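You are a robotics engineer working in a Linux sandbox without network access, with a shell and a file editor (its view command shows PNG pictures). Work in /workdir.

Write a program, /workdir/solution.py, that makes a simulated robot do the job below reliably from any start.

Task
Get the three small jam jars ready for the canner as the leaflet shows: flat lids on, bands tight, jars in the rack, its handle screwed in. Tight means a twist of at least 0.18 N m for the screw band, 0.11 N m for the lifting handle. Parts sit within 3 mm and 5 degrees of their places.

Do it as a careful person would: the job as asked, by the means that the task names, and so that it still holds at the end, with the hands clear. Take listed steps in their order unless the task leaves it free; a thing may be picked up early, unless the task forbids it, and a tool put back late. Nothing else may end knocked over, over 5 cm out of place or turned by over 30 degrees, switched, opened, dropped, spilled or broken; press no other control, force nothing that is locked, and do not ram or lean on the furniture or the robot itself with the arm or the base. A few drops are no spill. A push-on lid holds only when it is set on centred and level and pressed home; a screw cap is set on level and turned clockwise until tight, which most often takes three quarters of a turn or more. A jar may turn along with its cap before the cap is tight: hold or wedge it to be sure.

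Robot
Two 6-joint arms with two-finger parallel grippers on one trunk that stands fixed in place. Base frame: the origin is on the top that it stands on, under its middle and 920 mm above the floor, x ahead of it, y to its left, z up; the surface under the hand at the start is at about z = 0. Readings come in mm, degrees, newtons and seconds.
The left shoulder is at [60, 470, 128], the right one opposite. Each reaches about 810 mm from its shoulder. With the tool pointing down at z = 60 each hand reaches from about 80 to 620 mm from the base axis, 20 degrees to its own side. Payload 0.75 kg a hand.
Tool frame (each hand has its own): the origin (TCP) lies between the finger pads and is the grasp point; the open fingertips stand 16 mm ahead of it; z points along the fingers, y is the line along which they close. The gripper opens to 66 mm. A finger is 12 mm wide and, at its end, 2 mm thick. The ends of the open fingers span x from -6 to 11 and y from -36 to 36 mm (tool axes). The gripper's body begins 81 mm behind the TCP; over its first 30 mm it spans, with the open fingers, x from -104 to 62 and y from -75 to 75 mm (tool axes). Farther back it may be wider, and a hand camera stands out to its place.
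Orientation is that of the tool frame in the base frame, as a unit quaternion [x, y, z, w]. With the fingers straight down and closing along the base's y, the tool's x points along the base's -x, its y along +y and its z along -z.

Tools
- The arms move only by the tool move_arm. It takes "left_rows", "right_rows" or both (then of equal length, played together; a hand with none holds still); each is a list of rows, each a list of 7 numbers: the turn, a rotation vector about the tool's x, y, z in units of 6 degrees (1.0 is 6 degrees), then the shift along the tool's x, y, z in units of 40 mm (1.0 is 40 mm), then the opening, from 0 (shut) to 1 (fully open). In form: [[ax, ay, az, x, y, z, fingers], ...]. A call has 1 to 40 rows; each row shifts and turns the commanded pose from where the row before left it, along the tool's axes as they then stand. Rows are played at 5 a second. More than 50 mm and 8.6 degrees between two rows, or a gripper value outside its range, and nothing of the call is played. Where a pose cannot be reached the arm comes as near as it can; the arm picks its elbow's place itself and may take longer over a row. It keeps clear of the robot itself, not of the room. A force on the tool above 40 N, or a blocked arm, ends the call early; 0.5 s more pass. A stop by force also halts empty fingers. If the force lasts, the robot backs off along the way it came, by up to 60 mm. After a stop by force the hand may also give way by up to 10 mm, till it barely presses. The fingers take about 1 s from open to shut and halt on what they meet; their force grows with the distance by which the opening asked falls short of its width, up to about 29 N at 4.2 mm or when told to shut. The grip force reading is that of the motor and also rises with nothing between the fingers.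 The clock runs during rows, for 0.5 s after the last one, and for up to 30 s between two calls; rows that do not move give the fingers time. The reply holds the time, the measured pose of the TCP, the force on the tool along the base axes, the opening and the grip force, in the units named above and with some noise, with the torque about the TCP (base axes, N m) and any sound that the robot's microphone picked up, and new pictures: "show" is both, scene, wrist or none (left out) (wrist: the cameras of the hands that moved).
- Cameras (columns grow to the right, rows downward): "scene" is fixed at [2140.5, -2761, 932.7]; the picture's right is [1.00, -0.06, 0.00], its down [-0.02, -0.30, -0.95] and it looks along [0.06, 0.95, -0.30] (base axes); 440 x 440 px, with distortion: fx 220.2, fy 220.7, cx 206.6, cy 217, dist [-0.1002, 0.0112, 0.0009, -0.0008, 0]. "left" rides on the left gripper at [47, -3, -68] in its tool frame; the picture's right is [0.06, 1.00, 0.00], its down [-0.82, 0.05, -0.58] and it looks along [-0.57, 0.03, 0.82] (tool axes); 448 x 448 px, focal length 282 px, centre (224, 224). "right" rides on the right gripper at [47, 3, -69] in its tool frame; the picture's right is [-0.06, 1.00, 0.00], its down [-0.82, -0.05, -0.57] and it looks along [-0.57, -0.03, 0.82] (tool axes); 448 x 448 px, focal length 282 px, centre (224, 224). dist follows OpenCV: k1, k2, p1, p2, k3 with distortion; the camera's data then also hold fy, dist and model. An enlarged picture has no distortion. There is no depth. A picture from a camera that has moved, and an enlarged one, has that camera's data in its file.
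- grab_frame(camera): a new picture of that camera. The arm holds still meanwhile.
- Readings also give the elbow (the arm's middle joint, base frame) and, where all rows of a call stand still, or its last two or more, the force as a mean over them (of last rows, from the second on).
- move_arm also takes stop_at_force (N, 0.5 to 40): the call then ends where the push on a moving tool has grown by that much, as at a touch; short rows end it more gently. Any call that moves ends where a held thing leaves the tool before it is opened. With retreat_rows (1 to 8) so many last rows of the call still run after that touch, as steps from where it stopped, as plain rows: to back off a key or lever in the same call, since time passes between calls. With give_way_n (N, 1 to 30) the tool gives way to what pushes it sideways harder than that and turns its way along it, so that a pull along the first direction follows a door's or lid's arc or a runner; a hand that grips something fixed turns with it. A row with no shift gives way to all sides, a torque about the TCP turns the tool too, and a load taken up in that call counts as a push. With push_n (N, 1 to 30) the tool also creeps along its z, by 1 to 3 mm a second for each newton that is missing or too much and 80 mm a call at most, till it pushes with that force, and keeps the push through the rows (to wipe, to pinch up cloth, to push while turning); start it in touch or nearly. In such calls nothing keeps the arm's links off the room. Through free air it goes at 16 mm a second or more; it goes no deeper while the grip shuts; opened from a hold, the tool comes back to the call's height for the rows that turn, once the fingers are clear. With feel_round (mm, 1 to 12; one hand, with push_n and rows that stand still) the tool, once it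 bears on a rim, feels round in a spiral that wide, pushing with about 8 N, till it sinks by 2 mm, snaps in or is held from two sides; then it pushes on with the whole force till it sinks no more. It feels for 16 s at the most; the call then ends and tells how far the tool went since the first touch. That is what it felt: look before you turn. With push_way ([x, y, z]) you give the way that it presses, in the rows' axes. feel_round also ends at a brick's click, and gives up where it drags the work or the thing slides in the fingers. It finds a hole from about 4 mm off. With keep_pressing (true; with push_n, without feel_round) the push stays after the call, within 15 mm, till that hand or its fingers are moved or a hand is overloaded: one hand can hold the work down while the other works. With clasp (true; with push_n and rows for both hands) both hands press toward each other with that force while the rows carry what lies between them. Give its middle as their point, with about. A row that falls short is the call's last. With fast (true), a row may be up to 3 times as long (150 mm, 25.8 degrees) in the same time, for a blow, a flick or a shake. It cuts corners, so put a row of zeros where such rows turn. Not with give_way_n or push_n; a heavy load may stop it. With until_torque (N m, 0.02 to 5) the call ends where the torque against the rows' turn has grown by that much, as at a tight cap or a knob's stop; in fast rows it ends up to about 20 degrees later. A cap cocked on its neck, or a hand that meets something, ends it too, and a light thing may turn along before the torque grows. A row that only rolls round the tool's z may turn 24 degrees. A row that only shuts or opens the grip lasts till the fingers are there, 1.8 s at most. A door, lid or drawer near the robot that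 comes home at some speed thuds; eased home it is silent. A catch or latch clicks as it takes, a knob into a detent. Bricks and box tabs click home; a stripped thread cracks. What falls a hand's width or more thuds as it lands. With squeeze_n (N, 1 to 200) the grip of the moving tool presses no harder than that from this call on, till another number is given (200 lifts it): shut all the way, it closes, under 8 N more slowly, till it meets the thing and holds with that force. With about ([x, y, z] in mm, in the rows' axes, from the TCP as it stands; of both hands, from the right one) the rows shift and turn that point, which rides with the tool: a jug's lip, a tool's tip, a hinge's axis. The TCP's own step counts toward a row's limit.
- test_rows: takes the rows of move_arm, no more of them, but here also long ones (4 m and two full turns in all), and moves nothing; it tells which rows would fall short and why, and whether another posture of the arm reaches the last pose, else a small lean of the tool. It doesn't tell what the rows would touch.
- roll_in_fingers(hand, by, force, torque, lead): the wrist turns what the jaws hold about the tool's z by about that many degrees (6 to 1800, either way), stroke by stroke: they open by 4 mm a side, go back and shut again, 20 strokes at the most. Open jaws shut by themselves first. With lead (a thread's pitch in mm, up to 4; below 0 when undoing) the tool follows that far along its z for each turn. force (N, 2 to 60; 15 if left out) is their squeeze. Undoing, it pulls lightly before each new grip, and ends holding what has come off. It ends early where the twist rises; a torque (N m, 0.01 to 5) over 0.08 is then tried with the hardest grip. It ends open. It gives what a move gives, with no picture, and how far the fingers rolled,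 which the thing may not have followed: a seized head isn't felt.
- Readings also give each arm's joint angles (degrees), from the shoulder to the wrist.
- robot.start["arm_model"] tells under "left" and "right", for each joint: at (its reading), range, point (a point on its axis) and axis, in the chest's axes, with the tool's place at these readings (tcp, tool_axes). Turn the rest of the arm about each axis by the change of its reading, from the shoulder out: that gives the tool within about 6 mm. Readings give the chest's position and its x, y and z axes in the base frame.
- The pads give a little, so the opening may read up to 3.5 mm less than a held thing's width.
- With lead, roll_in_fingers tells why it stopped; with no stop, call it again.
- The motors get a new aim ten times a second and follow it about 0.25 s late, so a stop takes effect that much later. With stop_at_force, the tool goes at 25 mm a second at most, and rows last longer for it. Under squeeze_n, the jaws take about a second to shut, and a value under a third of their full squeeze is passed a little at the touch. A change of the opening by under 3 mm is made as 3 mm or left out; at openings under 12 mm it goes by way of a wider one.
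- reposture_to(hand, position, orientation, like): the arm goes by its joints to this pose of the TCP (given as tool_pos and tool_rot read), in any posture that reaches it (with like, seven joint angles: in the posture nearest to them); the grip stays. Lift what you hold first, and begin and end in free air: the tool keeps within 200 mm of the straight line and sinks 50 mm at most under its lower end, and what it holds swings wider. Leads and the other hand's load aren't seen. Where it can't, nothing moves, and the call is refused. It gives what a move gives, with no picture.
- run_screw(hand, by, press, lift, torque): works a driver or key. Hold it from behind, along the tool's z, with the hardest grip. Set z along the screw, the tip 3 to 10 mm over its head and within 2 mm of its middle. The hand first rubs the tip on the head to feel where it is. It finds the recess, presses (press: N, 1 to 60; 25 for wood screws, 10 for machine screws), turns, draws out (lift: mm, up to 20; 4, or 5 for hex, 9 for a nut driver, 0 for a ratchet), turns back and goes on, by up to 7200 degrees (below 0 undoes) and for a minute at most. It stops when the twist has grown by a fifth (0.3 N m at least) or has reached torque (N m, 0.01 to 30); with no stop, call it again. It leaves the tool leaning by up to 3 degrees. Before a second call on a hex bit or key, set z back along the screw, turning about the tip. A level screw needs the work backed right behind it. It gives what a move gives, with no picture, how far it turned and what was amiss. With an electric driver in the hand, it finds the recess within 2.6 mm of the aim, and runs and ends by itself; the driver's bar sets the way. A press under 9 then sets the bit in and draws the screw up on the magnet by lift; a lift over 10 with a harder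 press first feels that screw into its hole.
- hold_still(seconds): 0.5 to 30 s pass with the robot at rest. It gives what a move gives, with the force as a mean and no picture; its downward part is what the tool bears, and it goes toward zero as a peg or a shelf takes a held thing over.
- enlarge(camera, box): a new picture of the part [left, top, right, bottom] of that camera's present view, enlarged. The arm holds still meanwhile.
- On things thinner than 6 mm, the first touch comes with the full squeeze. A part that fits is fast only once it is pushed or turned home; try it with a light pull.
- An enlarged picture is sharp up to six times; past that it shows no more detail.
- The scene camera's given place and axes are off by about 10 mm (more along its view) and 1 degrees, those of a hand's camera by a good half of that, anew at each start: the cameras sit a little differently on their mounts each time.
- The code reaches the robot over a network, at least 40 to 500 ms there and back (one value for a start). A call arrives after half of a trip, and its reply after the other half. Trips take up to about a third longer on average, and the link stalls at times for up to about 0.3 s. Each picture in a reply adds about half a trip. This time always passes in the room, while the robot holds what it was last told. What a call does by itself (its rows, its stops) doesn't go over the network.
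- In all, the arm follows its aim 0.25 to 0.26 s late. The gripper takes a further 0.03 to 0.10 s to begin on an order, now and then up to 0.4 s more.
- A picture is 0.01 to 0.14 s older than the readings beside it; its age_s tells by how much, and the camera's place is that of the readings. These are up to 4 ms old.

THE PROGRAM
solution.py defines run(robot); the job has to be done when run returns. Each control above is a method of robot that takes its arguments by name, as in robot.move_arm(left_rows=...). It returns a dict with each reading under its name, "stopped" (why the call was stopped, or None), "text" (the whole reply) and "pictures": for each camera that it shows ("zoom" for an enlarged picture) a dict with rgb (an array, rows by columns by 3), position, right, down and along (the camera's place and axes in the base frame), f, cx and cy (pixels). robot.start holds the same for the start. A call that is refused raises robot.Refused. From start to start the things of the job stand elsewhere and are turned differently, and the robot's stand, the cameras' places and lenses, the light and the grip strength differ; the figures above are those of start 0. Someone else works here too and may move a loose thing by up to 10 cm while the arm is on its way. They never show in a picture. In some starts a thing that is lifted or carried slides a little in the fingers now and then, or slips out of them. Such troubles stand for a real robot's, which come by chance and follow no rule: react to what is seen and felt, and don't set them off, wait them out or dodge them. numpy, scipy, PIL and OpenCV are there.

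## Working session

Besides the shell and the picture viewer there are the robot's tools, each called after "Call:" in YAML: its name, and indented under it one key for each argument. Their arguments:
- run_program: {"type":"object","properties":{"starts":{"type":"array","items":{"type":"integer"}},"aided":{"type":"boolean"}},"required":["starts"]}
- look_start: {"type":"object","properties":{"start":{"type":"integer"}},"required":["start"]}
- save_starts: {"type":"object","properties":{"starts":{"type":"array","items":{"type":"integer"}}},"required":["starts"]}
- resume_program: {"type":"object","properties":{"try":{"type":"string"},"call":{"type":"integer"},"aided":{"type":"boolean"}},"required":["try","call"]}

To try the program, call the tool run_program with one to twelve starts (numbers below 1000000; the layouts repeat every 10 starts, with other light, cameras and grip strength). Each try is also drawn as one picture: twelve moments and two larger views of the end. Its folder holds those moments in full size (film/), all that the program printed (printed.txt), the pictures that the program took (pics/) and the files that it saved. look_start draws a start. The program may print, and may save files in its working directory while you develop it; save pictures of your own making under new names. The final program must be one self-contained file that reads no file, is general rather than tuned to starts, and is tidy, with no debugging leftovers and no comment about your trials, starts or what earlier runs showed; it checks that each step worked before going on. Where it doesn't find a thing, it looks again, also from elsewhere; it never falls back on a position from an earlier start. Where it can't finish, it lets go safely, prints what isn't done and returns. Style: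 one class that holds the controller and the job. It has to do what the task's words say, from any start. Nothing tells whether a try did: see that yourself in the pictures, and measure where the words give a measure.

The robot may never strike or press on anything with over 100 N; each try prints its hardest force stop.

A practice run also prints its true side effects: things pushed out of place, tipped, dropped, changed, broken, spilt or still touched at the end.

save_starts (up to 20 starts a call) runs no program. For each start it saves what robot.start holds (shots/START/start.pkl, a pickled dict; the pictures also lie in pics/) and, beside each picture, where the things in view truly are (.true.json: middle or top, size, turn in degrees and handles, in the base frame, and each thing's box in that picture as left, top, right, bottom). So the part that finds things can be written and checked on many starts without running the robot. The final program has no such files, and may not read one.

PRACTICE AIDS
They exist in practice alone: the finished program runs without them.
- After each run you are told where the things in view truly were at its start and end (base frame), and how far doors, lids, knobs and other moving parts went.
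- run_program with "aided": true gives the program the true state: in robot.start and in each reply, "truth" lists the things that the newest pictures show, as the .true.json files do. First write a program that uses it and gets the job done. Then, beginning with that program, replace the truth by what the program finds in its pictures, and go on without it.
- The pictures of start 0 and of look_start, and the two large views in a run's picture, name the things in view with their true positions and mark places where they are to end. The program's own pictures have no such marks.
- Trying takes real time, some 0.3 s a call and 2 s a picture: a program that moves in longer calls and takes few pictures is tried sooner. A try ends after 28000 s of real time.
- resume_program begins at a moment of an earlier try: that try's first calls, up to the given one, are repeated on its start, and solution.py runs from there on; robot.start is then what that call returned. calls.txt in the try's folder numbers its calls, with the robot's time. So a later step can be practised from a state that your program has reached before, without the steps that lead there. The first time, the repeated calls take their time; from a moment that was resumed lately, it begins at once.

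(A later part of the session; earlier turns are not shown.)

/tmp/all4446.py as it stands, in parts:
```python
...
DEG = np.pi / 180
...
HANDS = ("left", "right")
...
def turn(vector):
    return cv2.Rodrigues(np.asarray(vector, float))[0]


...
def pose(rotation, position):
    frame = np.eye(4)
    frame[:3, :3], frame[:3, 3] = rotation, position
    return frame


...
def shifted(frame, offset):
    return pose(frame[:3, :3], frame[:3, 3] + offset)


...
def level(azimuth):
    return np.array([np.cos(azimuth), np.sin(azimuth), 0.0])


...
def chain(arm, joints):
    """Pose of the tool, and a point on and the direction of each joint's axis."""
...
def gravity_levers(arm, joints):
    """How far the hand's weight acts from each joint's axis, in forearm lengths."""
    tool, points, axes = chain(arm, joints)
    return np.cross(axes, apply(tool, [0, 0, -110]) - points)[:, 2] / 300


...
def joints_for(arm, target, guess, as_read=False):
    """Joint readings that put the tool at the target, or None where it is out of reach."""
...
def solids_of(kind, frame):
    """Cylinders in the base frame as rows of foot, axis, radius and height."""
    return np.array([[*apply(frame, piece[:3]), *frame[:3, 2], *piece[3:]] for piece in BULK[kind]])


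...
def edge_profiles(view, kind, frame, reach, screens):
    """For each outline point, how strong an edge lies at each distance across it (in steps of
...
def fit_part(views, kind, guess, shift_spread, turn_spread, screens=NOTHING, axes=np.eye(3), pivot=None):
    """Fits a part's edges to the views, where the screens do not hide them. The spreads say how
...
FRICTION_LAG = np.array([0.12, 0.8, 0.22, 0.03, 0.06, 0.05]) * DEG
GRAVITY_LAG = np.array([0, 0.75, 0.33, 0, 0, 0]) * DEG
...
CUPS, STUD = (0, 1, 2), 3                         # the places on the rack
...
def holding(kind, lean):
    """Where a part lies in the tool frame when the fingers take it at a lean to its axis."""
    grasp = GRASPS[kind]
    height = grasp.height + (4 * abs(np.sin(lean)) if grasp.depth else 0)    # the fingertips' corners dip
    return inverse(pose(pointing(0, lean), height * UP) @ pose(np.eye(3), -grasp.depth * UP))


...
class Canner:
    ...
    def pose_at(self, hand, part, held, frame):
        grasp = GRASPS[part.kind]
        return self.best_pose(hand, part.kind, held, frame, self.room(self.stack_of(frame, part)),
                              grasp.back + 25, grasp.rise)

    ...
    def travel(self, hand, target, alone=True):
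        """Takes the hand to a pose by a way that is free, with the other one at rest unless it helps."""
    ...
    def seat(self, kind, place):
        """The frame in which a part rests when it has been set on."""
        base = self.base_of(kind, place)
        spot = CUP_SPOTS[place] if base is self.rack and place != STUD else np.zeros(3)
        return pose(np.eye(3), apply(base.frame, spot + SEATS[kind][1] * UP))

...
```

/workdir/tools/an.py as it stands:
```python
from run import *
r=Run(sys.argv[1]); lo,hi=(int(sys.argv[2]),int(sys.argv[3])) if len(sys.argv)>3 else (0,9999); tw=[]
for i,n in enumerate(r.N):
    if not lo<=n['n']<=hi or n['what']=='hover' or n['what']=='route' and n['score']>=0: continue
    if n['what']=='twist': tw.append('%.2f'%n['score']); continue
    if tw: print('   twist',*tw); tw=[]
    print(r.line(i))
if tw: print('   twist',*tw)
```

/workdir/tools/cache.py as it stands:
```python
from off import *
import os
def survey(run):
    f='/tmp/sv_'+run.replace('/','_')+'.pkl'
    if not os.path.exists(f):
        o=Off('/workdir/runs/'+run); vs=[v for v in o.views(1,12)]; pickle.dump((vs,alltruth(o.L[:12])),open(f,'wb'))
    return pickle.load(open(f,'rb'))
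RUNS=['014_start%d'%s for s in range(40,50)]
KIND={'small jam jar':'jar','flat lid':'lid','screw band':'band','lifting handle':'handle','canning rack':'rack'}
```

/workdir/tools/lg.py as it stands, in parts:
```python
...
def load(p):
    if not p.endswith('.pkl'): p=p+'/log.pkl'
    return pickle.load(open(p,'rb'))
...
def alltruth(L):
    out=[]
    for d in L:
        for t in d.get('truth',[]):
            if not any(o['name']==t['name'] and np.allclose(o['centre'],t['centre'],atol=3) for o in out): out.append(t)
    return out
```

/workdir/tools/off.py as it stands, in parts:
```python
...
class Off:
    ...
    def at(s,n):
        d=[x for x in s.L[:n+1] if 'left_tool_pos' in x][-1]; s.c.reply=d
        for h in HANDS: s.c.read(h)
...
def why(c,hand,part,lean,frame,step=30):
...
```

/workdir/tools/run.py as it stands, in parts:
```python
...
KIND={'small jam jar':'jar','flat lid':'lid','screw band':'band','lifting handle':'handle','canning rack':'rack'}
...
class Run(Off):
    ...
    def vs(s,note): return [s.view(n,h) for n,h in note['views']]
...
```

```bash
cd /workdir/tools && cat > res3.py <<'EOF'
from run import *
def integrate(r,h,dec,both=True):
    L=r.L; a=r.c.arms[h]; C=None; X=[]
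    for n in range(1,len(L)-1):
        d=L[n]
        if 'left_tool_pos' not in d: continue
        if d['call']=='reposture_to' and d['args']['hand']==h: C=pose(Rotation.from_quat(d['args']['orientation']).as_matrix(),d['args']['position'])
        for row in d['args'].get(h+'_rows',[]):
            row=np.round(row,dec); C=C@pose(turn(row[:3]*6*DEG),row[3:6]*40)
        r.at(n)
        if d.get('stopped'): C=chain(a,a.joints)[0]
        if h+'_rows' in d['args']:
            q=a.joints; c=joints_for(a,C,q,as_read=True)
            if c is None: continue
            X.append(np.r_[n,(c-GRAVITY_LAG*gravity_levers(a,q)-q)/DEG])
    return np.array(X)
for name in sys.argv[1:]:
    r=Run(name)
    for h in HANDS:
        Xs=[integrate(r,h,dec) for dec in (9,3,2)]
        print(name,h)
        for i in range(0,len(Xs[0]),40): print('  %d'%np.median(Xs[0][i:i+40,0]),*[np.median(X[i:i+40,1:],0).round(1) for X in Xs])
EOF
python3 res3.py 022_start4 022_start2
```

```text
022_start4 left
  28 [ 0.  -0.2  0.1  0.  -0.   0. ] [ 0.  -0.2  0.2 -0.  -0.1  0. ] [ 0.2 -0.3 -0.2 -0.3  0.2  0.2]
  79 [-0.  -0.8  0.2  0.1 -0.1  0.2] [ 0.  -0.8  0.2  0.  -0.1  0.2] [ 0.3  0.3 -2.3 -0.7  1.5  0.3]
  128 [-0.  -0.8  0.2 -0.  -0.  -0. ] [ 0.  -0.8  0.1 -0.   0.  -0. ] [ 0.2  0.4 -2.9 -0.8  2.1 -0.2]
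  557 [-0.1  0.3  0.1 -0.2  0.  -0.1] [-0.1  0.3  0.2 -0.2  0.  -0.1] [-0.4  0.6 -0.3 -0.1  0.2 -0. ]
  654 [ 0.   0.6  0.3 -0.2  0.1 -0.2] [ 0.   0.5  0.5 -0.1  0.1 -0.3] [-0.4  0.3  0.3 -0.1  0.2 -0.5]
022_start4 right
  153 [ 0.   0.6 -0.  -0.   0.   0. ] [ 0.   0.6  0.1 -0.   0.   0. ] [-0.1  0.5 -0.4  0.3  0.2 -0.3]
  204 [-0.1  0.6  0.2  0.1 -0.1 -0.1] [-0.2  0.6  0.2  0.1 -0.2 -0.1] [-0.4  0.6  0.   0.4 -0.6 -0.3]
  256 [-0.1  0.5  0.2  0.1 -0.3 -0.1] [-0.3  0.5  0.3  0.1 -0.4 -0.3] [-0.3  0.9 -0.1  0.5 -0.8  0.4]
  305 [-0.2 -0.1  0.4  0.1 -0.2 -0.3] [-0.2 -0.2  0.6  0.  -0.3 -0.2] [-0.3  0.3 -0.9  0.1 -0.2  1. ]
  348 [-0.3 -0.3  0.6  0.   0.  -0.3] [-0.3 -0.3  0.6 -0.  -0.  -0.1] [-0.2 -0.1 -0.9 -0.2  0.2  2.2]
  406 [ 0.3  0.4  0.6 -0.6 -0.1  1.3] [ 0.3  0.4  0.6 -0.6 -0.1  1.3] [ 0.3  0.9  0.5 -0.5 -0.3  1. ]
  454 [ 0.2  1.7  0.5 -0.4 -0.   0.9] [ 0.2  1.7  0.4 -0.4 -0.   0.9] [ 0.4  1.7  0.2 -0.4 -0.1  0.8]
  497 [-0.4  1.   0.2 -0.3  0.4 -0. ] [-0.1  1.1  0.1 -0.3  0.5  0.4] [ 1.1  0.5 -0.5 -1.8  1.4  3.1]
  556 [-0.6  0.6  0.1 -0.2  0.6 -0.4] [-0.2  0.6 -0.1 -0.3  0.7  0.1] [ 2.1  0.4 -1.8 -2.4  2.5  4.3]
  617 [-0.6  1.2 -0.2 -0.2  0.8 -0.7] [-0.4  1.1 -0.5 -0.3  1.1 -0.1] [ 2.6 -0.6 -1.8 -2.5  2.6  4.7]
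  647 [-0.6  0.8 -0.1 -0.2  1.1 -0.9] [-0.4  0.8 -0.6 -0.4  1.6 -0.2] [ 2.6 -1.9  0.4 -2.6  1.7  5.3]
022_start2 left
  190 [ 0.   0.1  0.1  0.1 -0.1  0. ] [ 0.   0.1  0.2  0.1 -0.1  0. ] [ 0.1  0.1 -0.3  0.3  0.3  0.2]
  240 [ 0.   0.8  0.   0.1 -0.1  0.1] [ 0.   0.8  0.1  0.1 -0.2  0.1] [-0.1  0.8  0.   0.8 -0.4 -0.3]
  290 [-0.   0.9 -0.   0.2 -0.4  0.1] [ 0.   0.9  0.   0.2 -0.5  0.1] [-0.4  1.   0.2  1.1 -1.1 -0.7]
  339 [-0.   0.3 -0.4  0.  -0.1  0.1] [-0.   0.3 -0.5 -0.  -0.1  0.1] [-0.   0.5 -0.3  0.7 -0.4 -0.1]
  486 [ 0.   1.9  0.  -0.8 -0.   0.3] [ 0.   1.9 -0.1 -0.8 -0.   0.3] [ 0.   2.4 -0.6 -1.  -0.1  1.1]
  531 [-0.2  2.   0.2  0.4 -0.1 -0.5] [-0.2  2.   0.1  0.4  0.  -0.5] [-0.6  1.9 -0.   0.3 -0.2 -0.1]
  573 [-0.1  2.1 -0.7  0.3  0.4 -0.7] [-0.1  2.1 -0.7  0.3  0.4 -0.8] [-0.7  1.3  0.  -0.   0.3 -0.2]
  655 [-0.2  2.2 -0.6  0.4  0.1 -0.8] [-0.2  2.2 -0.5  0.5  0.1 -0.9] [-0.7  1.   0.7  0.2 -0.  -0.3]
022_start2 right
  28 [ 0.  -0.5  0.   0.1  0.   0.1] [ 0.  -0.5  0.  -0.  -0.   0.2] [ 0.2 -0.5 -0.7  0.1  0.4  0.3]
  77 [-0.1 -0.1 -0.4  0.2  0.2  0. ] [-0.1 -0.1 -0.4  0.1  0.1  0.1] [ 0.1 -0.2 -1.   0.1  0.7 -0.2]
  127 [ 0.   0.7 -0.2  0.1 -0.   0.2] [ 0.   0.7 -0.1 -0.  -0.1  0.2] [ 0.8  1.1 -0.8  0.1 -0.   0.4]
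  351 [ 0.   0.  -0.   0.2  0.   0. ] [ 0.   0.   0.1  0.1 -0.   0.1] [ 0.7  0.8 -1.   0.   0.1  0.1]
  395 [-0.2 -0.3 -0.1  0.3  0.5 -0.7] [-0.2 -0.2 -0.1  0.2  0.5 -0.5] [ 0.4 -0.4 -0.9  0.1  0.2  0.8]
  452 [-0.   0.4  0.1 -0.   0.1  0.4] [-0.1  0.5  0.  -0.   0.1  0.4] [ 0.   0.3  0.1 -0.  -0.   0.3]
  608 [-0.1  0.5  0.2  0.2  0.   0. ] [-0.2  0.7 -0.1  0.2  0.3  0. ] [ 0.1  0.7 -0.4 -0.1  0.2 -0. ]
  648 [ 0.3  0.6  0.  -0.5  0.1  0.6] [ 0.5  0.8 -0.2 -0.6  0.3  0.7] [ 1.7  0.8 -0.5 -0.6  0.3  1.3]
```

```bash
cd /workdir/tools && cat > res4.py <<'EOF'
from run import *
r=Run(sys.argv[1]); L=r.L; h=sys.argv[2]; a=r.c.arms[h]; lo,hi=int(sys.argv[3]),int(sys.argv[4]); prev=None
for n in range(3,len(L)-1):
    if h+'_rows' not in L[n]['args'] and not L[n].get('stopped'): continue
    r.at(n); c=L[n+1]['before'][h]; q=a.joints
    if prev is not None and lo<=n<=hi and (np.abs(q-prev)[:3].max()>1.5*DEG or L[n].get('stopped')):
        way=np.sign(q-prev); d=(c-GRAVITY_LAG*gravity_levers(a,q)-q-way*FRICTION_LAG)/DEG
        print(n,'STOP' if L[n].get('stopped') else '',' '.join('%5.1f'%x if abs(m)>1*DEG else '    -' for x,m in zip(d,q-prev)),' q',(q/DEG).round(),way[1])
    prev=q
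EOF
python3 res4.py 022_start2 left 320 560; echo; python3 res4.py 022_start4 right 300 560
```

```text
321      -   0.4  -0.5     -  -0.3     -  q [106.  -9. 131.   6.  62.  80.] -1.0
322    0.5   1.7   0.0   0.0  -0.4  -0.0  q [ 20. -14.  89.   2. 102. -10.] -1.0
323   -0.5   0.6   0.2   0.3  -0.3   0.1  q [  85.   32.   46.  -15.   91. -114.] 1.0
324      -     -  -0.2     -  -0.2   0.2  q [  85.   33.   59.  -14.   78. -110.] 1.0
327      -     -  -0.5     -   0.1   0.1  q [  85.   34.   64.  -14.   73. -109.] 1.0
338      -     -  -0.0     -  -0.1     -  q [  85.   34.   65.  -15.   71. -108.] 1.0
341   -0.0  -0.0  -1.1     -   0.3     -  q [  86.   32.   63.  -15.   76. -108.] -1.0
342    0.2   1.7   0.8     -  -0.3   0.4  q [ 78.  11.  48. -15.  64.  24.] -1.0
343   -0.1   0.3  -0.5     -   0.2   0.3  q [ 88.  27.  60. -16.  82.  68.] 1.0
346   -0.1   0.4  -0.5   0.3  -0.2  -0.1  q [ 75.  32.  48.   8.  90. -25.] 1.0
349    0.1  -0.1   0.7   0.3  -0.2   0.3  q [ 14. -19.  95.   3. 102.   1.] -1.0
405    0.2   0.6  -0.7   0.9  -0.0  -0.3  q [  47.   43.   67.   79.   96. -110.] 1.0
410    0.1     -   0.2   0.8  -0.3  -0.2  q [  52.   42.   71.   81.   92. -112.] -1.0
414    0.1     -  -0.8   0.9  -0.1   0.1  q [  57.   42.   74.   83.   86. -113.] -1.0
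417 STOP     -     -     -     -     -     -  q [  57.   42.   73.   83.   86. -113.] 1.0
436   -0.2     -  -1.6   0.8   0.4   0.2  q [  50.   41.   71.   80.   94. -111.] -1.0
437    0.3   0.4   1.1   0.0  -0.9   0.7  q [ 13. -20.  95.   4. 103.   1.] -1.0
463    0.5   1.5   0.7   0.9  -1.9  -0.2  q [ 36. -29. 138.  13.  66. -69.] -1.0
466   -0.1     -   0.3   0.4     -   0.3  q [ 60. -29. 139.  -5.  66.  71.] -1.0
469   -0.3   1.1  -0.6   0.7  -0.9  -0.4  q [85.  7. 92.  4. 58.  2.] 1.0
472   -0.5   1.2  -0.8   0.9  -0.4  -0.6  q [ 74.  18.  77.  23.  76. -67.] 1.0
475    0.2   1.9   0.1   0.6  -1.5   0.1  q [ 48. -19. 142.   3.  54. -28.] -1.0
478      -   1.7  -0.1     -  -1.3     -  q [ 48. -13. 144.   4.  48. -28.] 1.0
487      -   1.4   0.1     -  -1.4     -  q [ 48. -10. 145.   4.  43. -28.] 1.0
497      -   1.7  -0.3     -  -1.2     -  q [ 48. -18. 142.   4.  54. -28.] -1.0
498   -0.6   1.3  -1.1     -  -0.2  -0.3  q [86. 28. 65.  3. 85. 31.] 1.0
501      -     -  -1.1     -  -0.2     -  q [86. 29. 70.  4. 79. 30.] 1.0
511      -     -  -0.7     -  -0.3     -  q [85. 30. 71.  4. 77. 30.] 1.0
514      -   0.3  -0.9     -  -0.5     -  q [86. 28. 66.  4. 84. 30.] -1.0
515      -   0.5   0.0     -  -1.0  -0.9  q [85.  6. 91.  3. 60.  2.] -1.0
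518   -0.6   1.0  -0.5   1.0  -0.6  -0.6  q [ 74.  17.  75.  23.  78. -67.] 1.0
521   -0.5   1.1  -1.1   0.3  -0.2  -0.0  q [ 84.  27.  66.   7.  84. 130.] 1.0
522   -0.6   1.1  -1.0   0.6  -0.3  -0.4  q [ 86.  29.  64.   4.  85. 163.] 1.0
525      -     -  -0.5     -  -0.5     -  q [ 86.  29.  68.   4.  80. 162.] 1.0
526      -     -  -1.3     -   0.3     -  q [ 85.  30.  72.   4.  76. 162.] 1.0

349      -     -   0.9     -  -0.0     -  q [  68.   27.   52.    3.  100. -158.] 1.0
360 STOP     -     -     -     -     -  -0.1  q [  68.   28.   52.    2.  100. -157.] 1.0
382    0.1   2.4   0.5     -  -0.2   0.8  q [  66.   24.   75.    3.   78. -156.] -1.0
393      -   1.1   0.4     -   0.0     -  q [  67.   26.   79.    3.   74. -155.] 1.0
396      -   0.6   0.2     -  -0.1     -  q [  67.   23.   73.    3.   81. -156.] -1.0
397    0.1   0.9     -  -0.2   0.1   1.1  q [71. 17. 74. -3. 82. 33.] -1.0
401    0.0   1.0   0.3  -0.1     -   0.6  q [ 61.  19.  72.  12.  83. -62.] 1.0
404    1.0   0.0   0.9  -1.4   0.3   2.4  q [ 25. -20. 130.  -4.  63.  66.] -1.0
407    0.9  -0.7   0.8  -1.6     -   1.9  q [  7. -17. 129.  14.  64. -71.] 1.0
410    0.3   1.0   0.4  -0.7  -0.3   1.4  q [61. 17. 75. -4. 81. 60.] 1.0
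413    0.1   0.7   0.8  -0.3     -   0.8  q [ 52.  18.  73.  12.  82. -62.] 1.0
416    0.8  -0.3   1.2  -1.7  -0.2   2.5  q [ 17.  -9. 131.   5.  56. -30.] -1.0
419      -  -0.2   1.1     -  -0.1     -  q [ 17.  -5. 134.   5.  50. -30.] 1.0
421      -  -0.2   1.3     -  -0.2     -  q [ 17.  -2. 135.   5.  46. -30.] 1.0
431      -  -0.2   0.6     -  -0.1   2.2  q [ 17.  -8. 132.   5.  55. -30.] -1.0
432    0.3   1.1   0.0  -0.4   0.0   0.9  q [56. 23. 75.  4. 80. 30.] 1.0
435      -   1.1   0.5     -  -0.2   0.9  q [56. 24. 78.  4. 76. 29.] 1.0
445      -     -   0.7     -  -0.2     -  q [56. 26. 79.  5. 74. 30.] 1.0
448      -   0.2   0.4     -  -0.2     -  q [56. 23. 74.  5. 81. 29.] -1.0
449    0.4   0.7     -  -0.7   0.1   1.2  q [62. 16. 74. -4. 83. 60.] -1.0
452    0.1   0.9   0.5  -0.2  -0.3   0.6  q [ 52.  18.  72.  11.  84. -61.] 1.0
455    0.3   1.0   0.5  -0.6  -0.1   0.8  q [  57.   24.   74.    4.   81. -161.] 1.0
458      -     -   0.8     -  -0.2     -  q [  57.   24.   77.    4.   76. -160.] 1.0
459      -     -   0.7     -  -0.2     -  q [  57.   25.   79.    3.   74. -160.] 1.0
512      -   2.3  -0.5     -   0.6     -  q [  57.   24.   61.    4.   94. -159.] -1.0
531      -     -  -0.1     -   0.5  -0.1  q [57. 23. 67.  3. 88. 26.] -1.0
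533      -   0.6   0.3     -   0.3     -  q [58. 24. 77.  4. 76. 41.] 1.0
544      -   0.8   0.4     -   0.3     -  q [57. 26. 80.  3. 72. 42.] 1.0
547      -   0.5  -0.4     -   0.9     -  q [58. 23. 75.  3. 79. 42.] -1.0
550      -   0.5  -0.3     -   0.6     -  q [58. 22. 65.  2. 89. 42.] -1.0
551    0.4   1.2  -0.8  -1.2   0.7   0.2  q [ 13. -20.  97.   5. 101.  -1.] -1.0
552    1.0   1.5  -1.5     -   0.8   0.4  q [ 11. -24.  92.   5. 116. -26.] -1.0
553   -0.9   1.8     -  -0.2     -  -1.0  q [ 53. -26.  92.   4. 117. -24.] -1.0
554   -2.1     -     -   0.7     -  -1.9  q [100. -25.  92.   3. 117. -22.] 1.0
555   -1.6   0.9  -0.6     -   0.7  -1.0  q [ 87. -14.  87.   3. 101. -24.] 1.0
556   -1.0     -   0.2  -0.1   0.2  -1.0  q [ 73. -14.  98. -12.  88. -29.] -1.0
557   -0.2   1.7  -1.7  -0.6   1.5  -0.7  q [ 42.   4.  66.   4. 118. -74.] 1.0
558   -0.2   1.2  -0.8  -0.5   1.0   0.3  q [ 34. -12.  97.  17.  92.  27.] -1.0
559   -0.9   1.5  -0.7  -0.0   0.9  -0.5  q [ 53. -23. 100.   4.  83. 125.] -1.0
560   -0.9   0.9  -0.7     -   0.8  -0.9  q [ 63. -19.  92.   4. 101.  46.] 1.0
```

```bash
cd /workdir/tools && python3 - <<'EOF'
from run import *
for k in range(10):
    L=load('/workdir/runs/014_start4%d'%k); T=alltruth(L)
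    print(k,[(t['name'][:12],np.round(t['centre']).tolist(),np.round(t['size']).tolist(),t.get('turn',t.get('yaw'))) for t in T if t['name'] not in KIND][:6])
print(T[0])
EOF
python3 an.py 022_start9 | head -20
```

```text
0 [('band board', [166.0, 200.0, 12.0], [190.0, 240.0, 24.0], 96.0), ('jam board', [187.0, -243.0, 20.0], [200.0, 200.0, 40.0], 97.0), ('canning rack', [-184.0, 146.0, 133.0], [420.0, 193.0, 265.0], 91.0)]
1 [('band board', [256.0, -285.0, 12.0], [190.0, 240.0, 24.0], -90.0), ('jam board', [236.0, 150.0, 20.0], [200.0, 200.0, 40.0], -90.0), ('canning rack', [575.0, -245.0, 133.0], [420.0, 193.0, 265.0], -86.0)]
2 [('jam board', [161.0, -232.0, 20.0], [200.0, 200.0, 40.0], 91.0), ('band board', [110.0, 191.0, 12.0], [190.0, 240.0, 24.0], 80.0), ('canning rack', [-169.0, 137.0, 133.0], [420.0, 193.0, 265.0], 88.0)]
3 [('band board', [284.0, -325.0, 12.0], [190.0, 240.0, 24.0], -88.0), ('canning rack', [578.0, -264.0, 133.0], [420.0, 193.0, 265.0], -88.0), ('jam board', [236.0, 150.0, 20.0], [200.0, 200.0, 40.0], -90.0)]
4 [('band board', [254.0, -301.0, 12.0], [190.0, 240.0, 24.0], -76.0), ('canning rack', [572.0, -278.0, 133.0], [420.0, 193.0, 265.0], -85.0), ('jam board', [208.0, 151.0, 20.0], [200.0, 200.0, 40.0], -99.0)]
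5 [('band board', [256.0, -285.0, 12.0], [190.0, 240.0, 24.0], -90.0), ('canning rack', [574.0, -265.0, 133.0], [420.0, 193.0, 265.0], -93.0), ('jam board', [202.0, 150.0, 20.0], [200.0, 200.0, 40.0], -93.0)]
6 [('band board', [130.0, 169.0, 12.0], [190.0, 240.0, 24.0], 91.0), ('jam board', [160.0, -247.0, 20.0], [200.0, 200.0, 40.0], 90.0), ('canning rack', [-187.0, 164.0, 133.0], [420.0, 193.0, 265.0], 91.0)]
7 [('jam board', [189.0, -237.0, 20.0], [200.0, 200.0, 40.0], 89.0), ('band board', [164.0, 219.0, 12.0], [190.0, 240.0, 24.0], 108.0), ('canning rack', [-168.0, 150.0, 133.0], [420.0, 193.0, 265.0], 88.0)]
8 [('band board', [256.0, -285.0, 12.0], [190.0, 240.0, 24.0], -90.0), ('canning rack', [555.0, -242.0, 133.0], [420.0, 193.0, 265.0], -84.0), ('jam board', [241.0, 140.0, 20.0], [200.0, 200.0, 40.0], -88.0)]
9 [('band board', [250.0, -257.0, 12.0], [190.0, 240.0, 24.0], -96.0), ('canning rack', [580.0, -227.0, 133.0], [420.0, 193.0, 265.0], -92.0), ('jam board', [216.0, 198.0, 20.0], [200.0, 200.0, 40.0], -100.0)]
{'name': 'canning rack', 'centre': [280.0, -28.0, 17.0], 'size': [170.0, 170.0, 33.0], 'yaw': -91.0, 'tilt': 0, 'foot_top_z': [0.0, 33.0]}
0[11] stock 0.00
4[19] locate jar 0.52 [ 88.1 181.2 28.8] t93.1 err[-1.2 0.5 -0.2]/t90 d[-0.9 0.6 3.5]
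5[19] setback 0.00 <run_path>.Setback: the jar cannot be taken to its place
7[32] stock 0.00
11[39] locate jar 0.47 [ 88.1 181. 28.5] t93.0 err[-1.1 0.3 -0.5]/t90 d[-1.6 0.5 2.8]
12[39] setback 0.00 <run_path>.Setback: the jar cannot be taken to its place
14[52] stock 0.00
18[60] locate jar 0.51 [ 88.5 180.7 27.3] t90.3 err[-0.7 0.3 0.1]/t90 d[-0.5 -0.2 2.3]
19[60] setback 0.00 <run_path>.Setback: the jar cannot be taken to its place
```

```bash
cd /workdir/tools && cat fake.py; python3 - <<'EOF'
from run import *
r=Run('022_start9'); n=r.N[4]; c=r.c
c.parts=[SimpleNamespace(kind=k,frame=F,place=p) for k,F,p in n['parts']]; c.boards=n['boards']; c.rack=c.parts[0]
for p in c.parts: print(p.kind,p.frame[:3,3].round(),p.frame[:3,2].round(2))
part=min(c.parts,key=lambda p:np.linalg.norm(p.frame[:3,3]-n['frame'][:3,3])); part.frame=n['frame']
import io,contextlib
for hand in HANDS:
  for lean in (45,55,65,75,90,-45,-55,-65,-75):
    f=io.StringIO()
    with contextlib.redirect_stdout(f): why(c,hand,part,lean,part.frame,180)
    seats=[c.pose_at(hand,part,holding('jar',lean*DEG),c.seat('jar',k))[0] for k in CUPS]
    print(hand,lean,*f.getvalue().split('\n')[1:],np.round(seats,1))
EOF
```

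```text
# kinematic dry run of the whole job on a stored survey (no physics, no pictures)
from cache import *
import time, traceback
class Dry(Canner):
    def play(s,commands,**o):
        for h,p in commands.items():
            a=s.arms[h]; fr=[chain(a,q)[0] for q in [a.command,*p]]
            st=np.array([difference(y,x) for x,y in zip(fr,fr[1:])])
            assert np.linalg.norm(st[:,:3],axis=1).max()<50 and np.linalg.norm(st[:,3:],axis=1).max()<8.6*DEG,'row too long'
            a.command=a.joints=p[-1]; s.rows+=len(p)
        s.calls+=1; return 'until_torque' in o
    def lead(s,h,path): return list(path),np.zeros(6)
    def look(s,*a): s.pics+=1
    def grips(s,*a): return True
    def confirm(s,*a): s.pics+=1
    def check_load(s,*a): s.pics+=1
    def tighten(s,*a,**k): return True
    def locate(s,h,part):
        for t in s.vantages(h,part): s.travel(h,t); s.pics+=1
        if part.kind=='handle' and part.place is not None: part.frame=pose(np.eye(3),s.rack.frame[:3,3]+24*UP)
        if part.kind=='lid': part.frame=shifted(part.frame,-UP*(part.frame[2,3]>60))
    def pick(s,h,part,held):
        print('   pick',h,part.kind,part.frame[:3,3].round(),'lean %.0f'%(angle_between(held[:3,2],-UP)/DEG*-np.sign(held[0,2]-1e-9)),end=' '); Canner.pick(s,h,part,held); print('q',(s.arms[h].joints/DEG).round()) if part.kind in('jar','handle') else None
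    def let_go(s,h,k):
        if V or tilt_of(s.tool(h))<110*DEG: print('      let go',h,s.tool(h)[:3,3].round(),'q',(s.arms[h].joints/DEG).round())
        Canner.let_go(s,h,k)
    def plan_screwing(s,p):
        r=Canner.plan_screwing(s,p); print('   screw',r[0],round(r[2]/DEG)); return r
    def note(s,what,p,f,sc,v,x=None):
        if what=='route' and sc<0: print('      route %.0f'%sc)
    def recover(s): raise SystemExit
V=0
for run in sys.argv[1:]:
    vs,T=survey('014_start'+run); o=Off('../runs/014_start'+run); c=o.c; c.__class__=Dry; c.rows=c.calls=c.pics=0
    for v in vs: prepare(v)
    o.at(11)
    for a in c.arms.values(): a.command=a.joints
    print('==',run); t0=time.time(); c.take_stock(vs); print([(b[0][:2,3].round(),(2*b[1]).round()) for b in c.boards])
    for p in c.parts:
        if p.kind=='jar' and tilt_of(p.frame)<50*DEG:
            t=min([t for t in T if t['name']=='small jam jar'],key=lambda t:np.linalg.norm(t['centre'][:2]-p.frame[:2,3]))
            if t['tilt']==0: m=apply(p.frame,68*UP); p.frame=pose(np.eye(3),[*m[:2],t['centre'][2]-38])
        if p.kind=='band' and run=='45' and p.frame[0,3]<150: p.frame=pose(turn(15*DEG*level(135*DEG)*-1),[*p.frame[:2,3],7.5]); print(tilt(p.frame))
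        if p.kind in('band','lid') and tilt_of(p.frame)<6*DEG: p.frame=pose(np.eye(3),[*p.frame[:2,3],min((0,10,24),key=lambda z:abs(z-p.frame[2,3]))])
    try:
        while st:=c.undone(): st[0][1](st[0][2])
    except Exception as e: print(''.join(traceback.format_exc().splitlines(True)[-7:]))
    print('rows',c.rows,'calls',c.calls,'pics',c.pics,'cpu %.0f'%(time.time()-t0))
rack [284. -29.  -1.] [0. 0. 1.]
lid [ 259. -208.   24.] [-0.04 -0.01  1.  ]
lid [ 343. -216.   25.] [-0.03 -0.    1.  ]
lid [ 174. -199.   24.] [-0.02  0.    1.  ]
handle [245. 131.  11.] [-0.01  0.01  1.  ]
band [ 401. -318.   -1.] [0.02 0.02 1.  ]
band [ 268. -391.   -1.] [ 0.02 -0.02  1.  ]
band [ 181. -342.    9.] [ 0.03 -0.02  1.  ]
jar [262. 231.  10.] [-0. -0.  1.]
jar [185. 293.  10.] [0.   0.01 1.  ]
jar [ 89. 181.  25.] [-0.97  0.26  0.03]
left 45   -180 lim[ 121.   69.  113.  -70.  139. -175.] lim[130.  80. 100. -64. 140. 181.] lim[121.  52. 125. -76. 141. 177.]   0 -57.5@[-104.   50. -140.]/[-139.  185.   43.] -91.1@[-104.   50. -140.]/[-193.  198.   92.] -27.1@[-104.   50. -140.]/[-139.  185.  133.]  [0.5 0.5 0.5]
left 55   -180 lim[ 116.   73.  111.  -72.  149. -171.] lim[ 123.   85.   97.  -67.  149. -175.] lim[ 116.   56.  124.  -78.  150. -178.]   0 -42.4@[-104.   50. -140.]/[-134.  184.   72.] -64.4@[-104.   50. -140.]/[-178.  194.  131.] -12.0@[-104.   50. -140.]/[-134.  184.  162.]  [0.6 0.6 0.8]
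left 65   -180 lim[ 109.   77.  109.  -71.  159. -164.] lim[ 115.   89.   94.  -70.  159. -169.] lim[ 109.   59.  123.  -79.  160. -173.]   0 -23.1@[-104.   50. -140.]/[-123.  181.  101.] -32.8@[-104.   50. -140.]/[-157.  189.  166.] ok7  [0.8 0.9 1.5]
left 75   -180 lim[ 103.   78.  107.  -65.  169. -152.] lim[ 106.   92.   92.  -69.  169. -158.] lim[ 103.   61.  122.  -77.  170. -163.]   0 -1.9@[-104.   50.  -95.]/[-95. 174.  84.] ok1 ok29  [1.5 inf inf]
left 90   -180 lim[ 92.  79. 105.  27. 176. -49.] lim[ 91.  93.  90.  38. 178. -37.] lim[ 92.  62. 120.  43. 178. -33.]   0 ok23 ok48 ok57  [inf inf inf]
left -45   -180 -34.0@[   0.    0. -220.]/[-118.  231.  173.] -67.6@[   0.    0. -220.]/[-171.  244.  223.] -3.6@[   0.    0. -220.]/[-118.  231.  263.]   0 lim[121.  69. 113. -70. 139.   5.] lim[130.  80. 100. -64. 140.   1.] lim[121.  52. 125. -76. 141.  -3.]  [0.5 0.4 0.5]
left -55   -180 -0.9@arm/[-79. 220. 185.] -22.7@arm/[-123.  232.  244.] ok30   0 lim[116.  74. 111. -72. 149.  10.] lim[123.  85.  97. -67. 149.   6.] lim[116.  56. 124. -78. 150.   2.]  [0.6 0.6 0.7]
left -65   -180 ok22 ok13 ok53   0 lim[109.  77. 109. -71. 159.  16.] lim[115.  89.  94. -70. 159.  11.] lim[109.  59. 123. -79. 160.   8.]  [inf inf inf]
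left -75   -180 ok22 ok42 ok70   0 lim[102.  79. 107. -65. 169.  29.] lim[106.  92.  92. -69. 169.  22.] lim[102.  61. 122. -76. 170.  17.]  [inf inf inf]
right 45   -180 reach reach reach   0 reach reach reach  [0.5 0.5 0.5]
right 55   -180 reach reach reach   0 reach reach reach  [0.6 0.8 0.5]
right 65   -180 reach reach reach   0 reach reach reach  [0.8 1.  0.7]
right 75   -180 reach reach reach   0 reach reach reach  [inf inf 1.4]
right 90   -180 reach reach reach   0 reach reach reach  [inf inf inf]
right -45   -180 reach reach reach   0 reach reach reach  [0.5 0.5 0.4]
right -55   -180 reach reach reach   0 reach reach reach  [0.6 0.6 0.5]
right -65   -180 reach reach reach   0 reach reach reach  [inf inf inf]
right -75   -180 reach reach reach   0 reach reach reach  [inf inf inf]
```

```bash
cd /workdir
cd tools && cat > hov.py <<'EOF'
from run import *
for name in sys.argv[1:]:
    r=Run(name); c=r.c
    for i,n in enumerate(r.N):
        if n['what']!='hover': continue
        ld=[m for m in r.N[:i] if m['what']=='load'][-1]
        v=r.vs(n); rack=n['parts'][0][1]
        S=np.vstack([solids_of(k,F) for k,F,p in n['parts'][1:] if p is not None]+[solids_of(ld['kind'],ld['frame']),c.body])
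        F,sc=fit_part(v,'rack',rack,[2,2,1],[0,0,0.02],S)
        p=edge_profiles(v[0],'rack',F,1.5,S)
        wrong=[fit_part(v,'rack',shifted(rack,d*level(a)),[2,2,1],[0,0,0.02],S)[1] for d,a in((15,0),(25,2),(40,4),(70,1))]
        print(name,i,ld['kind'],'%.2f'%sc,'share %.2f'%(p.share if p else 0),(F[:3,3]-rack[:3,3]).round(1),np.round(wrong,2))
EOF
python3 hov.py 022_start2 022_start4 021_start0 021_start1
```

```text
022_start2 12 jar 0.65 share 0.36 [ 0.2 -0.5  0.6] [0.22 0.22 0.14 0.19]
022_start2 28 jar 0.50 share 0.19 [-0.1  0.2  0.5] [0.09 0.22 0.24 0.12]
022_start2 44 jar 0.60 share 0.23 [ 0.1 -0.5 -0.3] [0.23 0.04 0.28 0.12]
022_start2 57 jar 0.52 share 0.18 [ 0.1 -0.2  0. ] [0.18 0.04 0.26 0.13]
022_start2 74 lid 0.63 share 0.39 [-1.   0.   0.5] [0.25 0.28 0.23 0.18]
022_start2 90 lid 0.55 share 0.42 [-0.6  0.2  1.2] [0.25 0.24 0.25 0.25]
022_start2 106 lid 0.47 share 0.41 [-0.9 -0.2  0.4] [0.2  0.2  0.11 0.2 ]
022_start2 122 band 0.50 share 0.23 [-0.5 -0.2  0.2] [0.25 0.16 0.27 0.24]
022_start2 173 band 0.63 share 0.35 [-0.7  0.4  0.8] [0.21 0.24 0.22 0.23]
022_start4 12 jar 0.69 share 0.29 [ 0.1 -0.4 -0. ] [0.19 0.22 0.19 0.07]
022_start4 28 jar 0.69 share 0.33 [-0.   0.3 -0.5] [0.25 0.2  0.17 0.14]
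022_start4 44 jar 0.70 share 0.23 [-0.2 -0.2 -0.1] [0.19 0.23 0.21 0.23]
022_start4 61 lid 0.60 share 0.41 [-0.6  1.   0.3] [0.27 0.24 0.24 0.23]
022_start4 77 lid 0.66 share 0.35 [-0.7  1.   0.5] [0.21 0.2  0.11 0.19]
022_start4 93 lid 0.41 share 0.38 [-0.1  1.1 -0.7] [0.18 0.18 0.15 0.23]
022_start4 109 band 0.67 share 0.33 [-0.6  1.1  0.1] [0.28 0.29 0.21 0.23]
022_start4 157 band 0.67 share 0.36 [-0.4  1.1  0.4] [0.21 0.24 0.12 0.21]
021_start0 25 jar 0.65 share 0.46 [ 0.2  0.  -0.2] [0.19 0.19 0.17 0.19]
021_start0 41 jar 0.64 share 0.31 [ 0.3 -0.2 -0.5] [0.2  0.18 0.22 0.12]
021_start0 57 jar 0.70 share 0.27 [ 0.2  0.1 -0.4] [0.26 0.07 0.24 0.1 ]
021_start0 74 lid 0.66 share 0.41 [-0.2 -0.1 -0.6] [0.22 0.29 0.22 0.19]
021_start0 90 lid 0.56 share 0.42 [ 0.  -0.2 -0.2] [0.23 0.24 0.19 0.25]
021_start1 12 jar 0.73 share 0.43 [-0.1 -0.2  0.2] [0.21 0.22 0.2  0.12]
021_start1 28 jar 0.78 share 0.33 [-0.   0.   0.1] [0.23 0.22 0.21 0.11]
021_start1 44 jar 0.65 share 0.20 [ 0.1 -0.   0.3] [0.18 0.21 0.12 0.24]
021_start1 61 lid 0.78 share 0.45 [ 0.3  0.2 -0.2] [0.31 0.29 0.28 0.23]
021_start1 77 lid 0.71 share 0.44 [0.4 0.2 0. ] [0.24 0.23 0.23 0.22]
021_start1 93 lid 0.53 share 0.40 [0.5 0.3 0. ] [0.22 0.26 0.2  0.28]
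```

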